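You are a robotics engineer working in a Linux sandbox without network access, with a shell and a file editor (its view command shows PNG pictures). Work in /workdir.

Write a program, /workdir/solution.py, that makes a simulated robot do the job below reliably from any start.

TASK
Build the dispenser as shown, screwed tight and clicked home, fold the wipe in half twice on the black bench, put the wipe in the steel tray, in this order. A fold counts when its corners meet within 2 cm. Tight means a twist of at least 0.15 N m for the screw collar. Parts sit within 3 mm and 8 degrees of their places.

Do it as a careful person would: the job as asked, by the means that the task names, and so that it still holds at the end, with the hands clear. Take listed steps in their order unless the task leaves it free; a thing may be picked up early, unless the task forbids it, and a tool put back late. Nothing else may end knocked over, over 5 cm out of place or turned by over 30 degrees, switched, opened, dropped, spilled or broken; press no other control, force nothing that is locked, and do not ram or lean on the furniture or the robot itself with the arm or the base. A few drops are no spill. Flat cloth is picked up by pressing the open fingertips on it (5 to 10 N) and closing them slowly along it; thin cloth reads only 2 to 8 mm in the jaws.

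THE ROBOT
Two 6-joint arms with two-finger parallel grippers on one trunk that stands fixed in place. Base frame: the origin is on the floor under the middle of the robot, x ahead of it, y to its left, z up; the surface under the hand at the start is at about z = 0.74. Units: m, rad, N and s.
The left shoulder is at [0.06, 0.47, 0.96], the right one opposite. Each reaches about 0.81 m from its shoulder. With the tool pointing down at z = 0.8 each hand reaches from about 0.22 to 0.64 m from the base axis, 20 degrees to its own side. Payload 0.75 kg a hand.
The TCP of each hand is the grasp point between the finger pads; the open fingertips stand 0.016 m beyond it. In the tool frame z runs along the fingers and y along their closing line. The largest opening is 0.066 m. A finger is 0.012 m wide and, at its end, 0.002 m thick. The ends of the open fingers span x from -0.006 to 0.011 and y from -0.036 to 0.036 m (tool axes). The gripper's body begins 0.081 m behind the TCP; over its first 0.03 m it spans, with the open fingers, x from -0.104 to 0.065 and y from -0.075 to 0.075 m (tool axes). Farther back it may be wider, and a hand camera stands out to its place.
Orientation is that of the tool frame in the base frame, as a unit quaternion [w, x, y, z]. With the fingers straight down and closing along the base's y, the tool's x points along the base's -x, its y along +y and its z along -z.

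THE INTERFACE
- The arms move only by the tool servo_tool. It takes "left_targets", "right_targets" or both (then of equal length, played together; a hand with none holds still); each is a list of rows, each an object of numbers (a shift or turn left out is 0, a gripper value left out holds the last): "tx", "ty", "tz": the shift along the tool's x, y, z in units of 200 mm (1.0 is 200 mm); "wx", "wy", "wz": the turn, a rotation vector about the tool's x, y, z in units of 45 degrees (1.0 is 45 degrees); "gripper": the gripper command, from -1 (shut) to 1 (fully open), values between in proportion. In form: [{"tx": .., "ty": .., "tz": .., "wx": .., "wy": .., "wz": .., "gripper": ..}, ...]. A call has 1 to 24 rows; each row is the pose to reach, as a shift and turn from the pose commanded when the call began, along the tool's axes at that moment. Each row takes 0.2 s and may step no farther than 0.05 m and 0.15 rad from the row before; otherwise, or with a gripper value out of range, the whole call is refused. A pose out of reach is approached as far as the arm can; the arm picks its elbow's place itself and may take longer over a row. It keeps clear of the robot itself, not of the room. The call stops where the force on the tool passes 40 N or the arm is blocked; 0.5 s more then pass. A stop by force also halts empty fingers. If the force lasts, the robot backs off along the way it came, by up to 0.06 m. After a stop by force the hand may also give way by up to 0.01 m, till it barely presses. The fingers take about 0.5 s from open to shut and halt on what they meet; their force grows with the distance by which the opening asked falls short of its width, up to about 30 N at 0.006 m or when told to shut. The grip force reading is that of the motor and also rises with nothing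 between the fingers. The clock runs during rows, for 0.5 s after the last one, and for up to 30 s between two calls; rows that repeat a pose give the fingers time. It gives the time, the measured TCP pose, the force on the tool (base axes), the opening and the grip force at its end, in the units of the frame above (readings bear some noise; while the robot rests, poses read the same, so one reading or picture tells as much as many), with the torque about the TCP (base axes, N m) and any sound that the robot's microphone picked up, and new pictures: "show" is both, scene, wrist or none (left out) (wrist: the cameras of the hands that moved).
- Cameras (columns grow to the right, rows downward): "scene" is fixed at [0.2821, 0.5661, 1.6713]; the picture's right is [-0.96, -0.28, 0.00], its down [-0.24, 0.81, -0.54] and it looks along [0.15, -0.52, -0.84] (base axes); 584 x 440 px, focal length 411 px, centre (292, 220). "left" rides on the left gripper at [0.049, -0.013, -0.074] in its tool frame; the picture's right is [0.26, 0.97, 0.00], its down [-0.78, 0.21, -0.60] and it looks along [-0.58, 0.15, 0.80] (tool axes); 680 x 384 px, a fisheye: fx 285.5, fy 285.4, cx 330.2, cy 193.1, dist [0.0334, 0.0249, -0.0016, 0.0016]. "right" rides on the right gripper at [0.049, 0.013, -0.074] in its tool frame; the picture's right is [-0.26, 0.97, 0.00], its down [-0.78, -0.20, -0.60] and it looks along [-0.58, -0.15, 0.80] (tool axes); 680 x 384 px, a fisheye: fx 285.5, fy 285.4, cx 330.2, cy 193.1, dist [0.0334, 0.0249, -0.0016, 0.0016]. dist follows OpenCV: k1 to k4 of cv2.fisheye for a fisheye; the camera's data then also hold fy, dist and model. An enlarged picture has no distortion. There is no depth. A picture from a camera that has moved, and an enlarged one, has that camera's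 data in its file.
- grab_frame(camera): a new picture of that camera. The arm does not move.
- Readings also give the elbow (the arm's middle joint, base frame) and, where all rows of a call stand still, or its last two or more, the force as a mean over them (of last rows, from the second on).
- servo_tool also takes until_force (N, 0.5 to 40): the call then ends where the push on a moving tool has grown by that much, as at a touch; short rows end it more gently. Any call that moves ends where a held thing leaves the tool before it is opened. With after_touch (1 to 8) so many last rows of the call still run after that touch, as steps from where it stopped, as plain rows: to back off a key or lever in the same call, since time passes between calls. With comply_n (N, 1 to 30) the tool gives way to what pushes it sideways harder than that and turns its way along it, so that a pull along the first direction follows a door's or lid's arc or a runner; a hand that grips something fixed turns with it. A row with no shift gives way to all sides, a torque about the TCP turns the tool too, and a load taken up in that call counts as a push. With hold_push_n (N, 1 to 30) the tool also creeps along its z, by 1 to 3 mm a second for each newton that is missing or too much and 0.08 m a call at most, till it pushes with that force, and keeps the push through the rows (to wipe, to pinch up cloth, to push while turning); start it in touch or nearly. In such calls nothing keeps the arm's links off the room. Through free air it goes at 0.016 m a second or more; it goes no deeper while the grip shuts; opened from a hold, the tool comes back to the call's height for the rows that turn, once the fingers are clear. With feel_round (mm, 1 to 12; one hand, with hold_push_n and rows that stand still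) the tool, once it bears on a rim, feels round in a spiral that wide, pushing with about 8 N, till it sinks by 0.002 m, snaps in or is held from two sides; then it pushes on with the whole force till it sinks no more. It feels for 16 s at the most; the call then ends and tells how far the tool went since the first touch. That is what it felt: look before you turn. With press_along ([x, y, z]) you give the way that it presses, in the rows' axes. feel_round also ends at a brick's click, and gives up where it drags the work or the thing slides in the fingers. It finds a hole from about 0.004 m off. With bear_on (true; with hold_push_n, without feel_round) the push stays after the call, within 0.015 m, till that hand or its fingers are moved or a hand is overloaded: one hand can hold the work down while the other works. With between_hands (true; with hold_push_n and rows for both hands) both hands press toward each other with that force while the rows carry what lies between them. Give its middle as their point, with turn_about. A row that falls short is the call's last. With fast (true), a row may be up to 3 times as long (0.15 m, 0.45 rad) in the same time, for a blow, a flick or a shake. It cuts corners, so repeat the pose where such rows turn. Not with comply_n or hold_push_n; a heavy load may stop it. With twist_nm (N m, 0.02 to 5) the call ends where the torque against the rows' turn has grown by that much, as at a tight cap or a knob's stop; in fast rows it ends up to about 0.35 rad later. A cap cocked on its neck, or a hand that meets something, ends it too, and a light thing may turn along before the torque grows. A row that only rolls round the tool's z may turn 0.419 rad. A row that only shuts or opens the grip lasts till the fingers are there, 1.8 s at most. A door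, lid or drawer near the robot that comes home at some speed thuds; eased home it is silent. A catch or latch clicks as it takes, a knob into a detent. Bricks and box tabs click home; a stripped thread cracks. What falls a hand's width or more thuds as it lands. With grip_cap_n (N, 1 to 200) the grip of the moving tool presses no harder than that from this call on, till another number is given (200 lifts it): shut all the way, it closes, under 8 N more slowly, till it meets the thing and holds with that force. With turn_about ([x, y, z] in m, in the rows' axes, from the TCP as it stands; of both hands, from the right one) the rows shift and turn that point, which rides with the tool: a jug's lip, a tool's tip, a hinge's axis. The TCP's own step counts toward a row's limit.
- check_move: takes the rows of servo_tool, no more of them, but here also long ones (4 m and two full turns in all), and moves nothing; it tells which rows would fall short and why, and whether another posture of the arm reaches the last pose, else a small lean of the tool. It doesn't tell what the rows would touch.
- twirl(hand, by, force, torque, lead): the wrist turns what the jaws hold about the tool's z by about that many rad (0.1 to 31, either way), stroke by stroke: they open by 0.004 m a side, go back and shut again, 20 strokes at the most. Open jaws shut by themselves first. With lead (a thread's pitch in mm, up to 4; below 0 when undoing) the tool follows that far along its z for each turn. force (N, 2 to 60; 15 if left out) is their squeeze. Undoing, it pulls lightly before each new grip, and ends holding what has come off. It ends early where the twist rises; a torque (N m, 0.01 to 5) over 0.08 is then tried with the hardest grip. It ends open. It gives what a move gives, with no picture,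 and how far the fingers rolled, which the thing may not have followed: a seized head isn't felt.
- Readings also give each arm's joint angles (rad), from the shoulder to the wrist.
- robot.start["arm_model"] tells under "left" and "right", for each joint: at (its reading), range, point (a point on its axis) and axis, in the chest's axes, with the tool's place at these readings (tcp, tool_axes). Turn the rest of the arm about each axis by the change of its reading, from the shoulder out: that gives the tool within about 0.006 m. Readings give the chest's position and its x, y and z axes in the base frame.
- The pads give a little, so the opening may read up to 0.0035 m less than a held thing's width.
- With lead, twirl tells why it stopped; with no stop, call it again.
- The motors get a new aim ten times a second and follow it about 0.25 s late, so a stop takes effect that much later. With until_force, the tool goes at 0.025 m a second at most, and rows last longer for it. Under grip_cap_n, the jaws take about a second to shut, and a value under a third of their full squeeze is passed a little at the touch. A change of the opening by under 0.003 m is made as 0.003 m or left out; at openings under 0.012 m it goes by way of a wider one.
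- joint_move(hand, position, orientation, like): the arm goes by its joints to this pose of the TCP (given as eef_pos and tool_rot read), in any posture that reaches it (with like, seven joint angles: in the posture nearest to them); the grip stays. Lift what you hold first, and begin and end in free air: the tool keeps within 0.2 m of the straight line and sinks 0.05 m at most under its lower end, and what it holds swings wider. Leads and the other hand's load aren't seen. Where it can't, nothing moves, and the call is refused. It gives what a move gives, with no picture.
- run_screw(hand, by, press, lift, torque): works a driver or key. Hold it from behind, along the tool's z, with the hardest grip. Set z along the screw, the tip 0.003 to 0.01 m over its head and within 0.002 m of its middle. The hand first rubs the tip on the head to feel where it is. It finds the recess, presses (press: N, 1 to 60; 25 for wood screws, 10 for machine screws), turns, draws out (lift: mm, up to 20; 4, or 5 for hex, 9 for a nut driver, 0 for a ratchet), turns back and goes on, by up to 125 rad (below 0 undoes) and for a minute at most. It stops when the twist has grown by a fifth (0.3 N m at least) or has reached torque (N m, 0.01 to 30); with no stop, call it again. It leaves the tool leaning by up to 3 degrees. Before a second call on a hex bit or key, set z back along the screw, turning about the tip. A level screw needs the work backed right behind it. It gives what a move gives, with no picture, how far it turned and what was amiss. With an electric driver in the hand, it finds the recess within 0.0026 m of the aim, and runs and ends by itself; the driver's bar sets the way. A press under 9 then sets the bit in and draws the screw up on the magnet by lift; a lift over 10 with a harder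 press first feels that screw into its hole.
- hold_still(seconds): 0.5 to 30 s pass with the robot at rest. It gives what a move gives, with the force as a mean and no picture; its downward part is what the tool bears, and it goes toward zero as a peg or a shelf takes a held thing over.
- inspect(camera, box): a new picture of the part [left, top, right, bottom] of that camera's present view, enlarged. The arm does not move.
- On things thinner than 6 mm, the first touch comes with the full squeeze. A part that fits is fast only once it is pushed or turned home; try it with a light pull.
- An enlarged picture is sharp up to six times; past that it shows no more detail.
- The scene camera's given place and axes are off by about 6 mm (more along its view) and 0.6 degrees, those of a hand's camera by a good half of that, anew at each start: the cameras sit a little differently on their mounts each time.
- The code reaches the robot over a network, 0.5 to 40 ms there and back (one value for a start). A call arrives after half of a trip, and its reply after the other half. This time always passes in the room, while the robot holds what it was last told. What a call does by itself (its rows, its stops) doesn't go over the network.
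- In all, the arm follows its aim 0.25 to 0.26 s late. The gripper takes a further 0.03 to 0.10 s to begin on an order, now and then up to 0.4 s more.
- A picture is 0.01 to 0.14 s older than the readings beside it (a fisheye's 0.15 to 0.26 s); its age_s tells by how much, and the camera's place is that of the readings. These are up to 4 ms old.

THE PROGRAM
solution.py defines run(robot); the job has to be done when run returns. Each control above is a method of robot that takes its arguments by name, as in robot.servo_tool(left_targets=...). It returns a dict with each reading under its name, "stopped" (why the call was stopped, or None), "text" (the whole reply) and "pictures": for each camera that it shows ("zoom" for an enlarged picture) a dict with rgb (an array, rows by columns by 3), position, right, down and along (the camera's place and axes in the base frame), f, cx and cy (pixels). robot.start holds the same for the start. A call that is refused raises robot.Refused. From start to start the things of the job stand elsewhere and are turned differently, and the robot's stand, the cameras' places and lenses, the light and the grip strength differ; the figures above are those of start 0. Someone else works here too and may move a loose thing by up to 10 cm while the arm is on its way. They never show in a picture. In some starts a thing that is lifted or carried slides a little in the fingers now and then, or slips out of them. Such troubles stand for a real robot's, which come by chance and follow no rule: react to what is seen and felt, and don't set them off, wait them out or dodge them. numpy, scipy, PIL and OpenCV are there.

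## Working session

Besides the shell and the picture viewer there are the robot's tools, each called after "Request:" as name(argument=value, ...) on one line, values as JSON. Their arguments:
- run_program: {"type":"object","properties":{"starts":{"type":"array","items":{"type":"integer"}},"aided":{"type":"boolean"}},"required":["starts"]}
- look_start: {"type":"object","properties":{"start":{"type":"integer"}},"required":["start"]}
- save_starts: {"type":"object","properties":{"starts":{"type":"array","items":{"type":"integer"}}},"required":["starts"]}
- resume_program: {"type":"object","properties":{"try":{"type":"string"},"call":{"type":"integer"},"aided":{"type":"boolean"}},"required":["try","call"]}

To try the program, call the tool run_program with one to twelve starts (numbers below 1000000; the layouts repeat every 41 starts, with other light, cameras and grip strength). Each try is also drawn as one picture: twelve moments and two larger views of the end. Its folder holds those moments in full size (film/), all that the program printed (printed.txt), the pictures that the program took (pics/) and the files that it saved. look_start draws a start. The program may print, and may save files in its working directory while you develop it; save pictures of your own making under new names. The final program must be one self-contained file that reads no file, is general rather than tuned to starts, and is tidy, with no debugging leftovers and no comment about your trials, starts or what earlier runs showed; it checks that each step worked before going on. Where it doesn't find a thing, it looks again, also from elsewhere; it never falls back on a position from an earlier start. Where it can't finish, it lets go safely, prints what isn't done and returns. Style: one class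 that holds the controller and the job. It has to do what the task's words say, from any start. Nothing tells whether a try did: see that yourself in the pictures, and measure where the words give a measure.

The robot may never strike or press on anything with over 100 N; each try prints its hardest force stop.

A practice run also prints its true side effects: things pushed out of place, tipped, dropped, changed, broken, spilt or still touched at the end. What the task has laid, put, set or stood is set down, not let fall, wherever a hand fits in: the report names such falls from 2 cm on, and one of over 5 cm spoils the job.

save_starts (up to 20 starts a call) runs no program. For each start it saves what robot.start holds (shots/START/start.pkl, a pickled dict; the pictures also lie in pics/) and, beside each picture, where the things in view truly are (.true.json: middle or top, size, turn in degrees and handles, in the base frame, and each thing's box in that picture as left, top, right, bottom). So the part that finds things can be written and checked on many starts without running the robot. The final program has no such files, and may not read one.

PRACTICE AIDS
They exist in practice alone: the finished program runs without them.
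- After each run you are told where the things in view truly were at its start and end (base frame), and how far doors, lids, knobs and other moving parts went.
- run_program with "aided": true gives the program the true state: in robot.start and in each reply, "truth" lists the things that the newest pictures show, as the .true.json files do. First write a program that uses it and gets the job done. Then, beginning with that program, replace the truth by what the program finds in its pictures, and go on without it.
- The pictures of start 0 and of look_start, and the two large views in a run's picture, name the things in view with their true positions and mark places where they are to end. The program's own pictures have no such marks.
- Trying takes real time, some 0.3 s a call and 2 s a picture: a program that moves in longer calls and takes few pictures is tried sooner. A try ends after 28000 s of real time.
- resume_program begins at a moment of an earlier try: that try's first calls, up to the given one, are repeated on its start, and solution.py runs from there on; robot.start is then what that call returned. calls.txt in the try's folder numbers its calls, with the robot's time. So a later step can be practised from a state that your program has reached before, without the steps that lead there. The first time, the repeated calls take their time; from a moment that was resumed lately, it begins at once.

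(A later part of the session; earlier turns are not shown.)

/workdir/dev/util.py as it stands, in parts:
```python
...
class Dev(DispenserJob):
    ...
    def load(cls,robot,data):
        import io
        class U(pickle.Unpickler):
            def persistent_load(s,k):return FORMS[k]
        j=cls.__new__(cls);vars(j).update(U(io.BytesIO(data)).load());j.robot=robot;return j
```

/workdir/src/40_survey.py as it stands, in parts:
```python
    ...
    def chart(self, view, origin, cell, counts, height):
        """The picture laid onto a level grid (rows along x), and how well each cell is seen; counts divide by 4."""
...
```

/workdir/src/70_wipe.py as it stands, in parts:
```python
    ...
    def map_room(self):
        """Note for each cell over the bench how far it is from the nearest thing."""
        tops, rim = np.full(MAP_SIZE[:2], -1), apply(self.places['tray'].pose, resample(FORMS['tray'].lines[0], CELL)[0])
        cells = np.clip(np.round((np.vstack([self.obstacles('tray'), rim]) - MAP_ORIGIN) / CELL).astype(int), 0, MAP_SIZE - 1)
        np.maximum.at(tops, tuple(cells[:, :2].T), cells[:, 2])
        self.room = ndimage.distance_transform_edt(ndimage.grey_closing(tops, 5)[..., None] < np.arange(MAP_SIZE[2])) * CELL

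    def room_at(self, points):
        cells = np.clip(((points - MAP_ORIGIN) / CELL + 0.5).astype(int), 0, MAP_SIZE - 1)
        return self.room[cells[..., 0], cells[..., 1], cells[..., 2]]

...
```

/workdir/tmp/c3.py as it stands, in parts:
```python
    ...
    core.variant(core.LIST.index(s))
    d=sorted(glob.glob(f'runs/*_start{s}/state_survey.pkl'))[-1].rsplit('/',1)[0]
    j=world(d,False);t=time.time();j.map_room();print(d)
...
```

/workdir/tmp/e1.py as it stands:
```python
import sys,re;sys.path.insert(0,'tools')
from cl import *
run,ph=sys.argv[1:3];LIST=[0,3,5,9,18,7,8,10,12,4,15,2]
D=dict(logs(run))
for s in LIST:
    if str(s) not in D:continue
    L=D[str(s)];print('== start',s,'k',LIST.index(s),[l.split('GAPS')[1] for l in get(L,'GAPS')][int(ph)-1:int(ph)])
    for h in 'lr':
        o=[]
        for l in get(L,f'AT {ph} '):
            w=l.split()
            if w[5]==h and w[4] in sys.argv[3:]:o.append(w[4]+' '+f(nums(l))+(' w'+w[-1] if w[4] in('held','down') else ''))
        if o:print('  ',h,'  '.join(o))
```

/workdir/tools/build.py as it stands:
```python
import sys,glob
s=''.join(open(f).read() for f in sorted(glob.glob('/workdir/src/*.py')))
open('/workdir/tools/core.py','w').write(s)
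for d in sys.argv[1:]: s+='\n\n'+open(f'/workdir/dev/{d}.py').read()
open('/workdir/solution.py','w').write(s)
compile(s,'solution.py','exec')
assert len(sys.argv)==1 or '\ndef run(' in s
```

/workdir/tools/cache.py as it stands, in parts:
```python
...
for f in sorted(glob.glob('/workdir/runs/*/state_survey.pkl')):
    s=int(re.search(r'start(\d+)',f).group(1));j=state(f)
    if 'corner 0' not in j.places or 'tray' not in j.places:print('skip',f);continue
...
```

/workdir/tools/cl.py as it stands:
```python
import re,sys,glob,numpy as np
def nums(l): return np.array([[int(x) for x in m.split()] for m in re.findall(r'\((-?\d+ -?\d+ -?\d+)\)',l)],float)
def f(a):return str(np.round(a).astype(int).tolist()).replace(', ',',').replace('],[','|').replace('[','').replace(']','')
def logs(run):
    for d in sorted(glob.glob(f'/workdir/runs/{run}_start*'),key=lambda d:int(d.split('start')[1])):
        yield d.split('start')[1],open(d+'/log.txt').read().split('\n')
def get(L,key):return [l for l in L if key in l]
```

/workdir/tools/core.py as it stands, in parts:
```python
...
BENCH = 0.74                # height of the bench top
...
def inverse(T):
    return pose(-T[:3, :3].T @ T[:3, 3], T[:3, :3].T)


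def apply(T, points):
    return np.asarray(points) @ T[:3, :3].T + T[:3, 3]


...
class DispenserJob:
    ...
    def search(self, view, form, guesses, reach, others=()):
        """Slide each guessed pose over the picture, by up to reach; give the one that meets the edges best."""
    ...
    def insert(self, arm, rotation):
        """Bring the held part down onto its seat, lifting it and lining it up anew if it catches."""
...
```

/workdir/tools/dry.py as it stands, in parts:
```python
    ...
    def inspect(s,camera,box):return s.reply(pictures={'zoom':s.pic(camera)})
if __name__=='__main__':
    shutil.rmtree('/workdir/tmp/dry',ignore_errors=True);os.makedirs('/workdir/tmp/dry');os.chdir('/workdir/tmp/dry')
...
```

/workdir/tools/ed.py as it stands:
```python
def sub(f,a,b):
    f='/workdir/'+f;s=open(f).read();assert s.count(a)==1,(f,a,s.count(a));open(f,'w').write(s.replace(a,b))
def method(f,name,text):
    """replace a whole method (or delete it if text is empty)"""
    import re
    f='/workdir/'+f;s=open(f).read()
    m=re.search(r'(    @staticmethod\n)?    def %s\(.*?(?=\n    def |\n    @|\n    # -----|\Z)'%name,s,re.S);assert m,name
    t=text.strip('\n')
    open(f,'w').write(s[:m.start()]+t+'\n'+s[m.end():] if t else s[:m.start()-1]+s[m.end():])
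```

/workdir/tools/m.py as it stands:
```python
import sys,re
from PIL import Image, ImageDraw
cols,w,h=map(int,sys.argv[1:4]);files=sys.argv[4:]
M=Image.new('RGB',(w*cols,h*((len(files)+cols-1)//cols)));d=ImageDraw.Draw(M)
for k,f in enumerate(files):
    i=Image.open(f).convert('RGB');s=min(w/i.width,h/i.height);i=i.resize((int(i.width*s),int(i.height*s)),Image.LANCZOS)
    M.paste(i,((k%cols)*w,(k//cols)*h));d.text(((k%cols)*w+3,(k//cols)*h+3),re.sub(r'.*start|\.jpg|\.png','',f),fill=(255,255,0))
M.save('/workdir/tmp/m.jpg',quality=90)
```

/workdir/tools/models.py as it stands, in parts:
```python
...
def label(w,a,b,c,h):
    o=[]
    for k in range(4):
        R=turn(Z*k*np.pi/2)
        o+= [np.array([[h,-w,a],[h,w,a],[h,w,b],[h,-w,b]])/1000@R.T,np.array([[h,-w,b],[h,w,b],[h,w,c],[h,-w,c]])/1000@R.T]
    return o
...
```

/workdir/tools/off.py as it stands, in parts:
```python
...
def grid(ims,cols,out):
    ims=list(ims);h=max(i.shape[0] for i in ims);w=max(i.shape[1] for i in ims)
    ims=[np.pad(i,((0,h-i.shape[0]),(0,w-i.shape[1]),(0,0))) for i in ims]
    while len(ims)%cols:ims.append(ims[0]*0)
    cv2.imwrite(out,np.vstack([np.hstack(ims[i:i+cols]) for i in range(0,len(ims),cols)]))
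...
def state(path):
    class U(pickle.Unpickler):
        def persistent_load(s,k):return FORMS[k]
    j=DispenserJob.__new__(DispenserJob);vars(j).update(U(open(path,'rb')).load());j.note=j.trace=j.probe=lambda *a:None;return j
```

View /workdir/tmp/m.jpg

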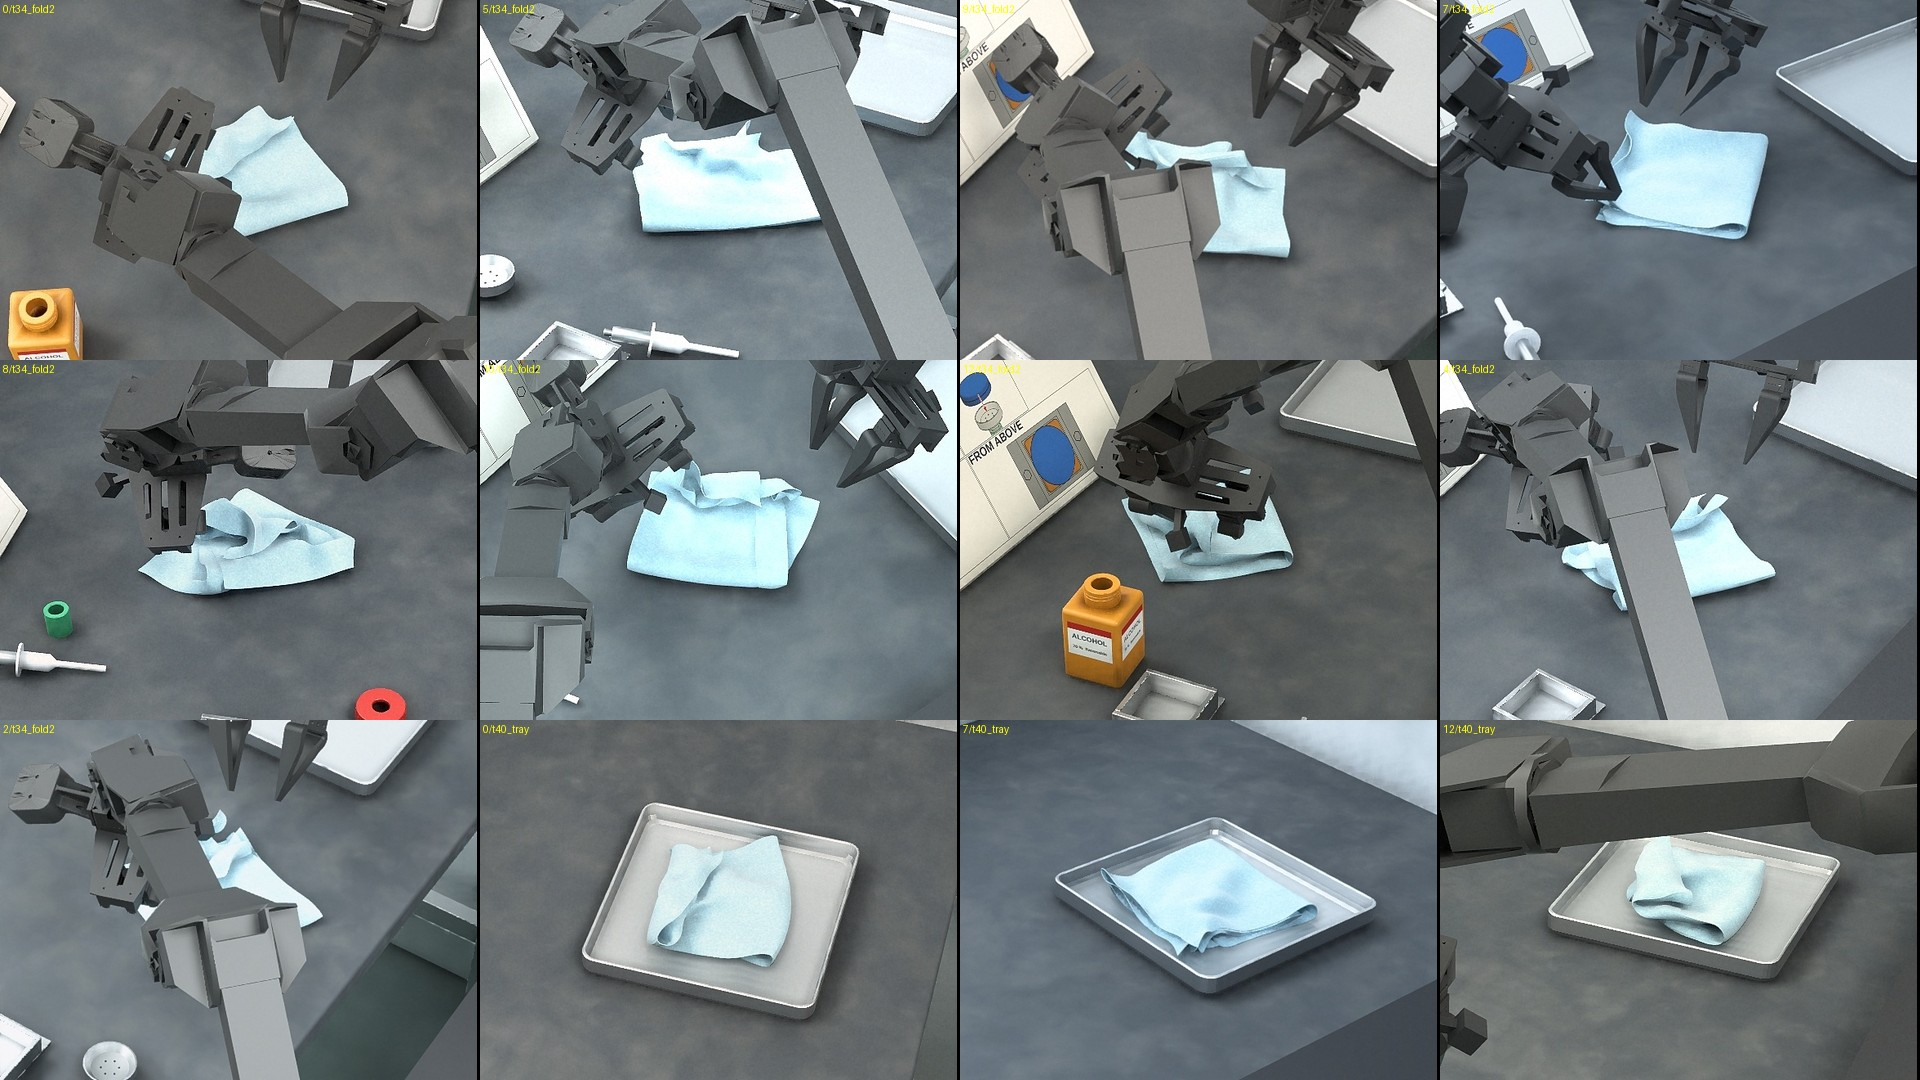

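```bash
cd /workdir; grep "stance\|OUTLINE\|PLAN\|AT [23]" runs/024_start7/log.txt | cut -c1-200; python tmp/e1.py 024 3 set held laid | grep -A1 "start \(0\|12\|10\|5\) "; ls runs/024_start7/*.jpg | xargs -n1 basename | tr '\n' ' '; python tools/m.py 5 384 288 $(ls runs/024_start7/t{17,20,21,22,24,25,26,27,28,29,30,31,32,33,34,35,36,37,38,39}_*.jpg)
```

```text
4 8s PLAN 14.8684
7 41s stance left [0.282 0.135 0.74 ] yaw -42.8114 lean -0.0500 cost 0.1766 seen [-0.6 -0.7  0. ]
13 50s stance right [ 0.296 -0.153  0.74 ] yaw 47.2316 lean 0.0500 cost 0.0860 seen [-0.3 -1.6  0. ]
20 60s stances ((0.1000 -136 30 15) (0.0000 45 0 15))
22 65s stances ((0.3000 -136 45 15) (0.0000 45 0 15)) ((1.0000 -136 90 15) (0.0000 45 0 15))
28 71s stances ((0.4000 -113 60 15) (0.0000 22 0 15))
34 75s stances ((0.2000 -96 45 0) (0.0000 5 0 15)) ((0.3000 -91 30 0) (0.0000 0 0 0))
53 99s OUTLINE ((504 118 0) (300 -96 0) (398 -196 0) (614 31 0)) hull ((300 -95 741) (397 -195 755) (601 24 746) (503 118 741))
53 99s PLAN 111.8717
56 105s stance left [ 0.327 -0.095  0.74 ] yaw -11.1833 lean 0.5880 cost 99.7337 seen [-2.5  2.5  0. ]
63 117s stance right [ 0.39  -0.159  0.74 ] yaw 101.8030 lean 0.6860 cost 1.3434 seen [-19.9  21.    0. ]
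67 123s AT 2 set l tip (11 11 6) corners (8 4 2) (1 2 1) w 65.4
67 123s AT 2 set r tip (13 11 4) corners w 66.1
71 128s AT 2 held l tip (18 20 29) corners (11 6 25) (8 7 23) w 3.0
71 128s AT 2 held r tip (22 24 41) corners (16 108 25) (12 108 23) w 2.3
71 128s stances ((0.1000 25 -25 70) (0.1000 81 -40 70))
73 131s AT 2 top l tip (188 4 113) corners (-25 10 15) (201 -4 111) (204 -3 116) (-31 9 1) w 4.2
73 131s AT 2 top r tip (202 55 117) corners (213 144 111) (216 142 116) w 2.3
73 131s stances ((0.1000 25 -25 70) (0.1000 81 -40 70))
75 132s AT 2 crease l tip (189 4 114) corners (-23 10 15) (202 -6 113) (205 -3 117) (-31 9 1) w 4.2
75 132s AT 2 crease r tip (202 55 117) corners (217 143 117) w 2.3
79 134s stances ((0.0000 54 0 55) (0.1000 52 -15 70)) ((0.1000 76 55 55) (0.7000 29 -35 55))
81 139s AT 2 mid l tip (67 14 98) corners (14 2 15) (62 11 100) (69 13 106) (7 0 1) w 1.5
81 139s AT 2 mid r tip (71 48 89) corners (47 126 100) (55 124 106) w 2.3
85 141s stances ((0.1000 94 60 55) (1.4000 12 -45 40)) ((0.7000 98 55 40) (6.7000 8 -50 40))
89 144s AT 2 down l tip (9 18 25) corners (4 -3 19) (4 16 28) (7 21 33) (-5 -2 1) w 1.5
89 144s AT 2 down r tip (14 51 16) corners (-1 122 28) (2 117 33) w 2.3
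93 148s AT 2 laid l tip (1 1 56) corners (-7 20 17) (-26 38 12) (-14 32 21) (-14 26 1) w 49.8
93 148s AT 2 laid r tip (26 5 54) corners w 49.8
104 165s OUTLINE ((482 63 0) (374 -43 0) (481 -153 0) (600 -45 0)) hull ((372 -45 755) (480 -150 754) (577 -54 770) (494 49 752))
104 165s PLAN 2.5417 0
107 172s stance right [0.49 0.04 0.74] yaw -100.5749 lean -0.6370 cost 2.2962 seen [-4.2 -0.6  0. ]
117 185s AT 3 set r tip (16 14 5) corners (5 18 17) (21 -2 12) (16 10 21) (9 11 1) w 65.4
120 197s AT 3 held r tip (26 27 33) corners (28 29 49) (24 21 35) (24 23 57) (24 22 29) w 2.3
121 200s stances ((0.0000 -44 0 0))
123 204s AT 3 top r tip (145 147 220) corners (143 142 236) (143 141 219) (136 134 240) (147 144 217) w 2.3
123 204s stances ((0.0000 -44 0 0)) ((0.1000 -44 0 0))
127 211s AT 3 laid r tip (17 16 69) corners (14 -3 17) (23 -17 7) (11 -4 18) (16 30 6) w 50.5
== start 0 k 0 [' tray (60 70 13 41 24 35)']
   r set 14,17,5|28,3,19|21,10,2|14,1,1|26,29,5  held 26,19,36|71,20,52|27,20,37|20,14,40|44,30,39 w1.8  laid 17,16,65|60,30,46|13,16,11|1,12,13|36,17,16
--
== start 5 k 2 [' tray (13 249 244 5 10 246)']
   r set 11,13,0|-37,50,18|9,34,1|-1,2,1|-16,39,15  held 26,13,31|-28,30,27|26,22,29|16,2,39|11,19,35 w2.0  laid 16,18,70|23,-7,12
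--
== start 10 k 7 [' tray (60 89 36 61 20 28)']
   r set 20,20,-1|40,51,17|11,34,2|0,0,1|21,27,16  held 29,26,29|60,59,61|32,31,33|15,11,54|37,34,48 w2.4  laid 16,16,69|68,44,18|16,16,10|-2,-10,27|23,4,24
== start 12 k 8 [' tray (27 37 29 18 14 32)']
   r set 22,18,6|3,0,1|6,18,26|32,31,36|8,12,2  held 42,23,39|39,4,40|44,25,58|66,41,71|40,19,49 w2.8  laid 16,17,67|15,-10,5|-2,9,14|16,8,37|9,7,6
t00_corner.jpg t01_corner.jpg t02_held.jpg t03_held.jpg t04_top.jpg t05_crease.jpg t06_corner.jpg t07_corner.jpg t08_mid.jpg t09_corner.jpg t10_corner.jpg t11_down.jpg t12_down.jpg t13_down.jpg t14_laid.jpg t15_laid.jpg t16_fold1.jpg t17_wipe.jpg t18_corner.jpg t19_corner.jpg t20_held.jpg t21_held.jpg t22_top.jpg t23_crease.jpg t24_corner.jpg t25_corner.jpg t26_mid.jpg t27_corner.jpg t28_corner.jpg t29_down.jpg t30_down.jpg t31_down.jpg t32_laid.jpg t33_laid.jpg t34_fold2.jpg t35_wipe.jpg t36_corner.jpg t37_held.jpg t38_top.jpg t39_laid.jpg t40_tray.jpg 
```

View /workdir/tmp/m.jpg

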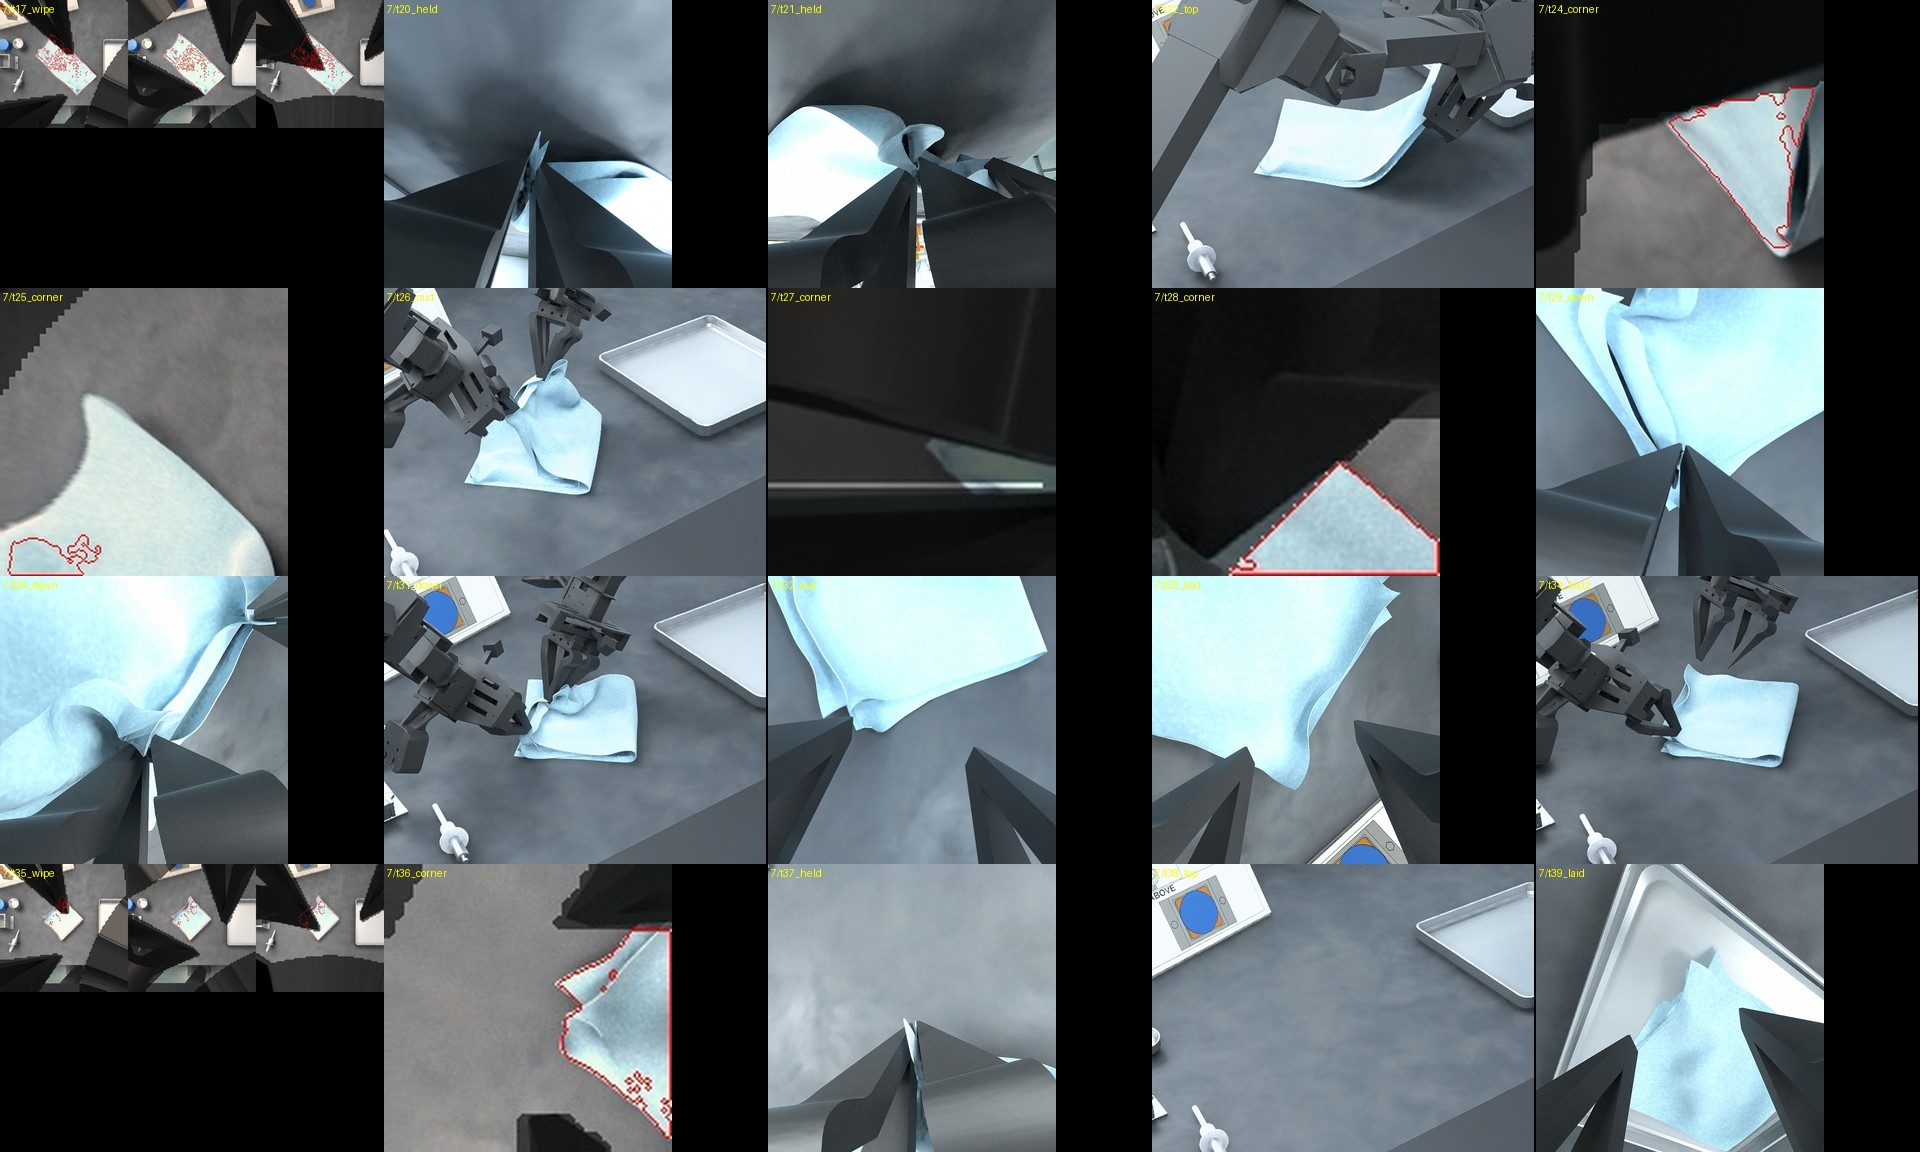

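```bash
cd /workdir; grep -h '!!\|anchor' runs/024_start7/log.txt | cut -c1-250; grep -h '!!' runs/024_start{0,12,5,2,4,10}/log.txt | cut -c1-250; sed -n 68,75p runs/024_start7/calls.txt | cut -c1-250; python tools/m.py 3 640 480 $(ls runs/024_start7/t{22,26,31}_*.jpg)
```

```text
1 1s anchor [ 0.3  2.5 -3.4  6.2  2.1  0.8]
3 5s anchor [ 0.  0.  0. -0.  0.  0.]
71 128s   !! servo_tool stopped in row 12 (right hand): the force on the tool passed its limit at 40 N (the readings are from after the stop); the commanded pose is now the measured one
88 148s   !! servo_tool stopped in row 10 (left hand): the force on the tool passed its limit at 40 N (the readings are from after the stop); the commanded pose is now the measured one
89 151s   !! servo_tool stopped in row 3 (left hand): the held thing left the tool; the commanded pose is now the measured one
134 202s   !! servo_tool right hand out of reach, approached as far as the arm can: row 3 (row 3: joint 2 at its end (1 is at the shoulder); short by 0.004 m and 0.0 rad)
142 213s   !! servo_tool right hand out of reach, approached as far as the arm can: row 1 (row 1: joint 2 at its end (1 is at the shoulder); short by 0.006 m and 0.017 rad)
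143 214s   !! servo_tool right hand out of reach, approached as far as the arm can: row 2 (row 2: joint 2 at its end (1 is at the shoulder); short by 0.008 m and 0.017 rad)
144 215s   !! servo_tool right hand out of reach, approached as far as the arm can: row 2 (row 2: joint 2 at its end (1 is at the shoulder); short by 0.008 m and 0.017 rad)
145 218s   !! servo_tool stopped in row 10 (right hand): the held thing left the tool; the commanded pose is now the measured one
75 129s   !! servo_tool stopped in row 8 (left hand): the held thing left the tool; the commanded pose is now the measured one
24 64s   !! servo_tool stopped in row 6 (left hand): the held thing left the tool; the commanded pose is now the measured one
68 126.8 s servo_tool
69 128.3 s servo_tool
70 128.4 s inspect
71 128.4 s inspect
72 130.9 s servo_tool
73 131.0 s inspect
74 132.1 s servo_tool
75 132.1 s inspect
```

View /workdir/tmp/m.jpg

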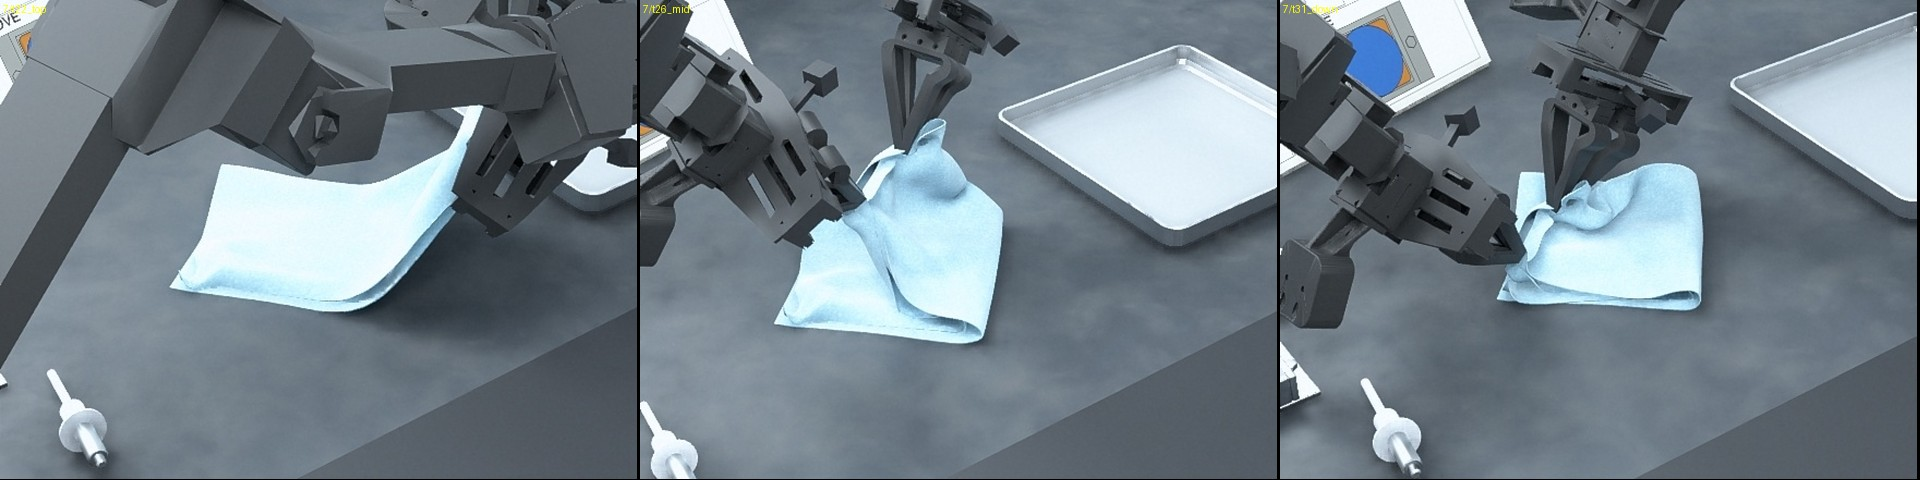

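```bash
cd /workdir; grep -n "def chart" -A22 src/40_survey.py; grep -n "def tour" -A16 src/40_survey.py; grep -n "def park" -A10 src/*.py; cat > tmp/v1.py <<'E'
import sys,glob,re;sys.path.insert(0,'tools')
from off import *
J={}
def views(path):
    s=re.search(r'start(\d+)',path).group(1)
    if s not in J:J[s]=state(sorted(glob.glob(f'runs/*_start{s}/state_survey.pkl'))[-1])
    j=J[s];t=pickle.load(open(re.sub(r'(t\d+)_.*',r'\1.pkl',path.rsplit('/',1)[1]).join([path.rsplit('/',1)[0]+'/','']),'rb'));out=[]
    for v in t['views']:
        v=Record(**v);del v.smooth;v.arm=getattr(j,v.arm);v.raw=cv2.imdecode(v.rgb,1);v.rgb=v.raw*v.arm.balance;out.append(v)
    return j,out,t
if __name__=='__main__':
  for s in [0,3,5,9,18,7,8,10,12,4,15,2]:
    for p in sorted(glob.glob(f'runs/024_start{s}/t0[01]_corner.jpg'))+sorted(glob.glob(f'runs/024_start{s}/t17_wipe.jpg')):
        j,V,t=views(p);v=V[0];counts=np.full(2,4*int(t['reach']/t['cell']/2));origin=t['centre'][:2]-(counts-1)*t['cell']/2
        im,w=j.chart(v,origin,t['cell'],counts,BENCH+0.003);px=(im/v.arm.balance)[w>0];g=px[:,1]
        th=cv2.threshold(g.clip(0,255).astype(np.uint8),0,255,cv2.THRESH_OTSU)[0];a,b=np.median(px[g>th],0),np.median(px[g<th],0)
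        print(s,p[-10:-4],v.arm.name[0],a.round(),b.round(),'ratio',(a/b).round(2),'bal',v.arm.balance.round(2),end=' | ' if 't17' not in p else '\n') if 't01' not in p else 0
E
export OMP_NUM_THREADS=1; python tmp/v1.py
```

```text
4:    def chart(self, view, origin, cell, counts, height):
5-        """The picture laid onto a level grid (rows along x), and how well each cell is seen; counts divide by 4."""
6-        coarse = np.moveaxis(np.mgrid[:counts[0] // 4, :counts[1] // 4], 0, 2) * 4 + 1.5
7-        points = np.dstack([origin + coarse * cell, np.full(coarse.shape[:2], height)])
8-        seen = self.in_sight(view, points.reshape(-1, 3)).reshape(points.shape[:2])
9-        weight = seen * np.clip(3 * unit(view.pose[:3, 3] - points)[..., 2] - 1.2, 0, 1)
10-        table = cv2.resize(np.dstack([self.project(view, points), seen, weight]).astype(np.float32), None, fx=4, fy=4)
11-        image = cv2.remap(view.rgb, table[..., :2].copy(), None, cv2.INTER_LINEAR, borderMode=cv2.BORDER_REPLICATE)
12-        return image, table[..., 3] * (table[..., 2] > 0.7)
13-
14-    def slopes(self, views, form, origin, cell, counts, height):
15-        """Mean over the views of the direction in which the shape's colour, or the brightness, falls off."""
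16-        total, weights = 0, 0.4 * (len(views) > 1) + 1e-3
17-        width = form.blur / cell
18-        for view in views:
19-            image, weight = self.chart(view, origin, cell, counts, height)
20-            field = self.tint(image, form.hue) if form.hue else 0.6 * np.log(image.mean(2) + 20)
21-            seen = (weight > 0).astype(np.float32)
22-            field = cv2.GaussianBlur(field * seen, (0, 0), width) / (cv2.GaussianBlur(seen, (0, 0), width) + 1e-6)
23-            slope = -np.dstack(np.gradient(field)) * width * 2.5
24-            total += slope * (weight / (norm(slope) + 0.15))[..., None]
25-            weights += weight[..., None]
26-        return (total / weights).astype(np.float32)
169:    def tour(self, arm, stations):
170-        """Pictures from a number of stations over the bench."""
171-        views = []
172-        for *position, yaw, lean, toward in stations:
173-            self.travel(arm, pose(position, downward(yaw, lean, toward)), OPENING)
174-            views.append(self.look(arm))
175-        return views
176-
177-    def survey(self):
178-        """Calibrate both arms and find everything on the bench."""
179-        left, right = self.arms
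180-        self.park(right)
181-        near = self.tour(left, STATIONS['left'])
182-        self.park(left)
183-        far = self.tour(right, STATIONS['right'])
184-        self.park(right)
185-        self.interpret(near, far)
src/40_survey.py:198:    def park(self, arm):
src/40_survey.py-199-        self.travel(arm, pose((0.35, arm.shoulder[1], 0.98), downward(0)), OPENING)
0 corner l [191. 239. 251.] [106. 114. 117.] ratio [1.8  2.09 2.15] bal [1.06 0.98 0.97] | 0 7_wipe r [187. 222. 228.] [96. 99. 97.] ratio [1.94 2.25 2.35] bal [1.01 0.98 1.01]
3 corner l [194. 226. 235.] [105. 115. 124.] ratio [1.84 1.98 1.9 ] bal [1.07 1.   0.93] | 3 7_wipe r [173. 214. 232.] [ 95. 105. 114.] ratio [1.83 2.03 2.03] bal [1.11 0.99 0.91]
5 corner l [217. 254. 254.] [120. 126. 130.] ratio [1.81 2.02 1.96] bal [1.04 0.99 0.97] | 5 7_wipe r [189. 221. 228.] [100. 105. 107.] ratio [1.89 2.11 2.13] bal [1.04 0.99 0.97]
9 corner l [176. 215. 226.] [93. 96. 98.] ratio [1.89 2.24 2.31] bal [1.05 0.99 0.97] | 9 7_wipe r [167. 202. 211.] [87. 95. 99.] ratio [1.92 2.13 2.14] bal [1.08 0.98 0.95]
18 corner l [178. 207. 214.] [ 96. 100. 104.] ratio [1.86 2.06 2.06] bal [1.04 0.99 0.97] | 18 7_wipe r [175. 206. 219.] [ 94.  98. 102.] ratio [1.87 2.11 2.14] bal [1.05 1.   0.95]
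7 corner l [191. 246. 254.] [ 98. 113. 125.] ratio [1.95 2.19 2.03] bal [1.14 0.99 0.9 ] | 7 7_wipe r [203. 243. 250.] [103. 114. 120.] ratio [1.97 2.14 2.08] bal [1.09 0.99 0.94]
8 corner l [200. 246. 253.] [114. 131. 127.] ratio [1.76 1.88 1.98] bal [1.04 0.99 0.97] | 8 7_wipe r [173. 211. 224.] [ 88.  97. 104.] ratio [1.96 2.17 2.15] bal [1.09 0.99 0.93]
10 corner l [154. 186. 195.] [78. 80. 80.] ratio [1.99 2.33 2.45] bal [1.02 0.99 1.  ] | 10 7_wipe r [171. 206. 213.] [85. 91. 92.] ratio [2.   2.26 2.31] bal [1.05 0.98 0.97]
12 corner l [151. 195. 210.] [84. 90. 92.] ratio [1.8  2.17 2.29] bal [1.08 0.97 0.96] | 12 7_wipe r [175. 223. 235.] [ 89. 101. 105.] ratio [1.96 2.21 2.25] bal [1.11 0.97 0.94]
4 corner l [202. 249. 253.] [102. 111. 114.] ratio [1.98 2.23 2.22] bal [1.07 0.98 0.96] | 4 7_wipe r [159. 197. 200.] [82. 88. 88.] ratio [1.94 2.23 2.26] bal [1.06 0.97 0.98]
15 corner l [158. 207. 233.] [ 89. 100. 109.] ratio [1.78 2.07 2.14] bal [1.12 0.99 0.92] | 15 7_wipe r [229. 254. 254.] [117. 130. 139.] ratio [1.95 1.96 1.82] bal [1.1  0.99 0.92]
2 corner l [219. 252. 254.] [124. 134. 138.] ratio [1.76 1.88 1.85] bal [1.06 0.98 0.97] | 2 7_wipe r [170. 204. 211.] [91. 98. 99.] ratio [1.86 2.09 2.13] bal [1.06 0.98 0.97]
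```

```bash
cd /workdir; python - <<'E'
import sys;sys.path.insert(0,'tools')
from ed import *
method('src/70_wipe.py','cloth','''
    @staticmethod
    def paleness(view, colours):
        """How much brighter and greener than the bench in a view these colours are: about 1 for the wipe."""
        pixels = view.rgb[::4, ::4].reshape(-1, 3)
        share = pixels[:, 1] / np.percentile(pixels[:, 1], 98)
        ratios = np.log((colours + 5) / (np.median(pixels[np.abs(share - 0.48) < 0.17], axis=0) + 5))
        return ratios[..., 1] + 2.5 * np.clip(ratios[..., 1] - ratios[..., 0], 0, 0.12)

    def cloth(self, views, centre, reach, cell):
        """Points of the largest pale patch on the bench within reach of a centre, and points seen to be bare."""
        counts = np.full(2, 4 * int(reach / cell / 2))
        origin = centre[:2] - (counts - 1) * cell / 2
        points = np.dstack([origin + np.moveaxis(np.indices(counts), 0, 2) * cell, np.full(counts, BENCH)])
        votes = 0
        for view in views:
            image, weight = self.chart(view, origin, cell, counts, BENCH + 0.003)
            votes += weight * np.sign(self.paleness(view, cv2.GaussianBlur(image, (0, 0), 0.8)) - 0.5)
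        free = (self.room_at(points) > 0) & (np.abs(apply(inverse(self.places['tray'].pose), points)).max(2) > 0.112)
        patches, _ = ndimage.label(ndimage.binary_opening((votes > 0) & free))
        return points[patches == np.bincount(patches.ravel(), minlength=2)[1:].argmax() + 1], points[votes < 0]
''')
E
python tools/build.py; cat > tmp/v2.py <<'E'
import sys;sys.path.insert(0,'tmp')
from v1 import *
ims=[];cols=int(sys.argv[1]);W=1920//cols
for p in sys.argv[2:]:
    j,V,t=views(p)
    if not hasattr(j,'room'):j.map_room()
    cell=t['cell'];counts=np.full(2,4*int(t['reach']/cell/2));origin=t['centre'][:2]-(counts-1)*cell/2
    pts,_=j.cloth(V,t['centre'],t['reach'],cell);m=np.zeros(counts,np.uint8);m[tuple(np.round((pts[:,:2]-origin)/cell).astype(int).T)]=1
    im,w=j.chart(V[0],origin,cell,counts,BENCH+0.003);im=(im*np.where(w>0,1,0.5)[...,None]).clip(0,255).astype(np.uint8)[...,::-1]
    im=cv2.resize(im,(W,W));cv2.drawContours(im,cv2.findContours(cv2.resize(m,(W,W)),cv2.RETR_LIST,cv2.CHAIN_APPROX_NONE)[0],-1,(0,0,255),1);im=im[::-1,::-1].copy()
    cv2.putText(im,re.sub(r'.*start|_.*','',p),(3,14),0,0.45,(0,255,255));ims.append(im)
grid(ims,cols,'tmp/m.jpg')
E
export OMP_NUM_THREADS=1; python tmp/v2.py 9 $(for t in 06 07 17 18 19 36; do for s in 0 5 9 7 8 10 12 4 2; do ls runs/024_start$s/t${t}_*.jpg; done; done)
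```

```text
(no output)
```

View /workdir/tmp/m.jpg

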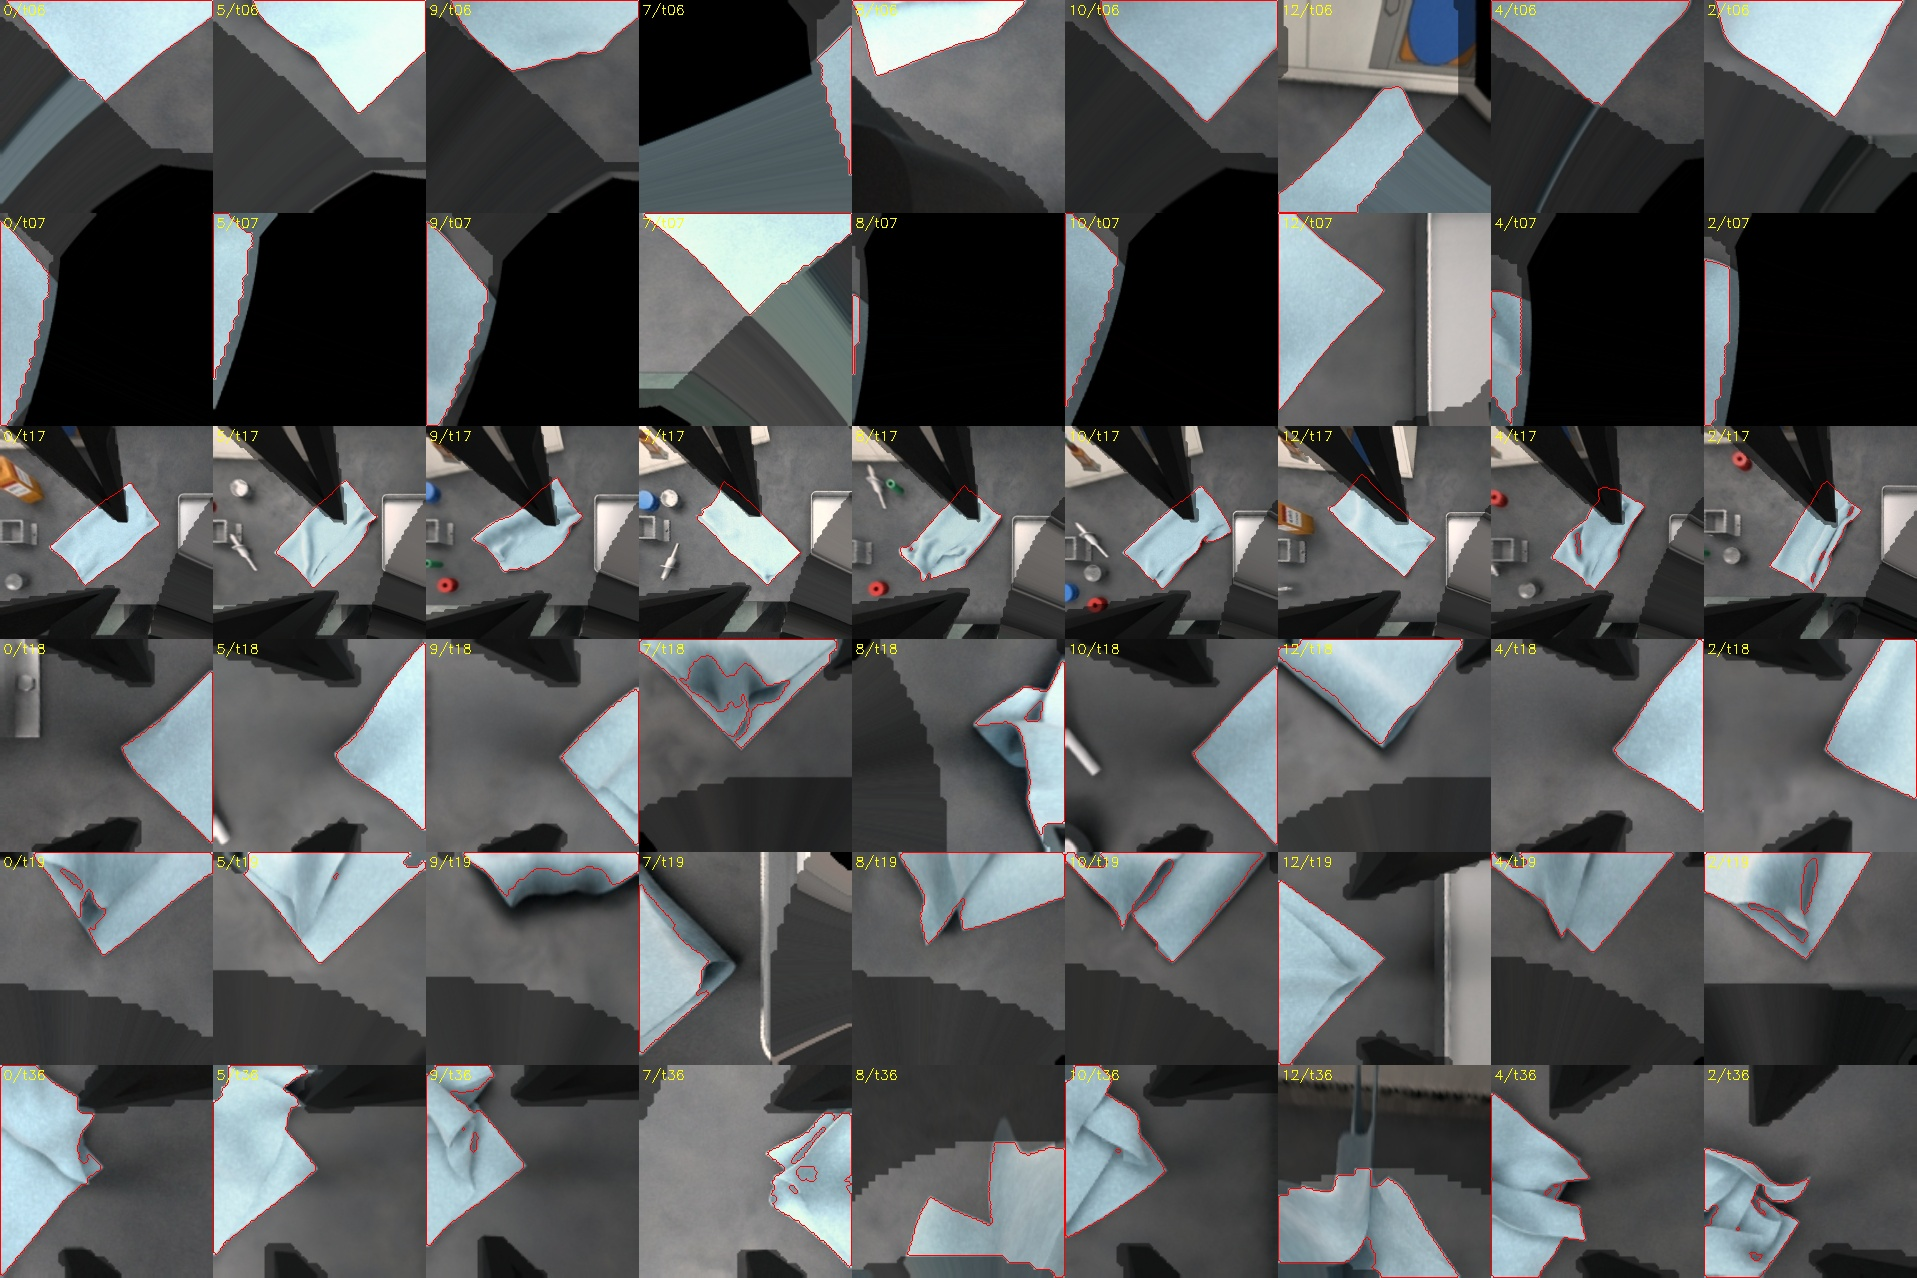

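```bash
cd /workdir; python - <<'E'
import sys;sys.path.insert(0,'tools')
from ed import *
sub('src/70_wipe.py',"return ratios[..., 1] + 2.5 * np.clip(ratios[..., 1] - ratios[..., 0], 0, 0.12)","return np.maximum(ratios[..., 1], 0.3 * ratios[..., 1]) + 3 * np.maximum(ratios[..., 1] - ratios[..., 0], 0)")
E
python tools/build.py;export OMP_NUM_THREADS=1; python tmp/v2.py 9 $(for t in 09 10 19 24 25; do for s in 0 5 9 7 8 10 12 4 2; do ls runs/024_start$s/t${t}_*.jpg; done; done)
```

```text
(no output)
```

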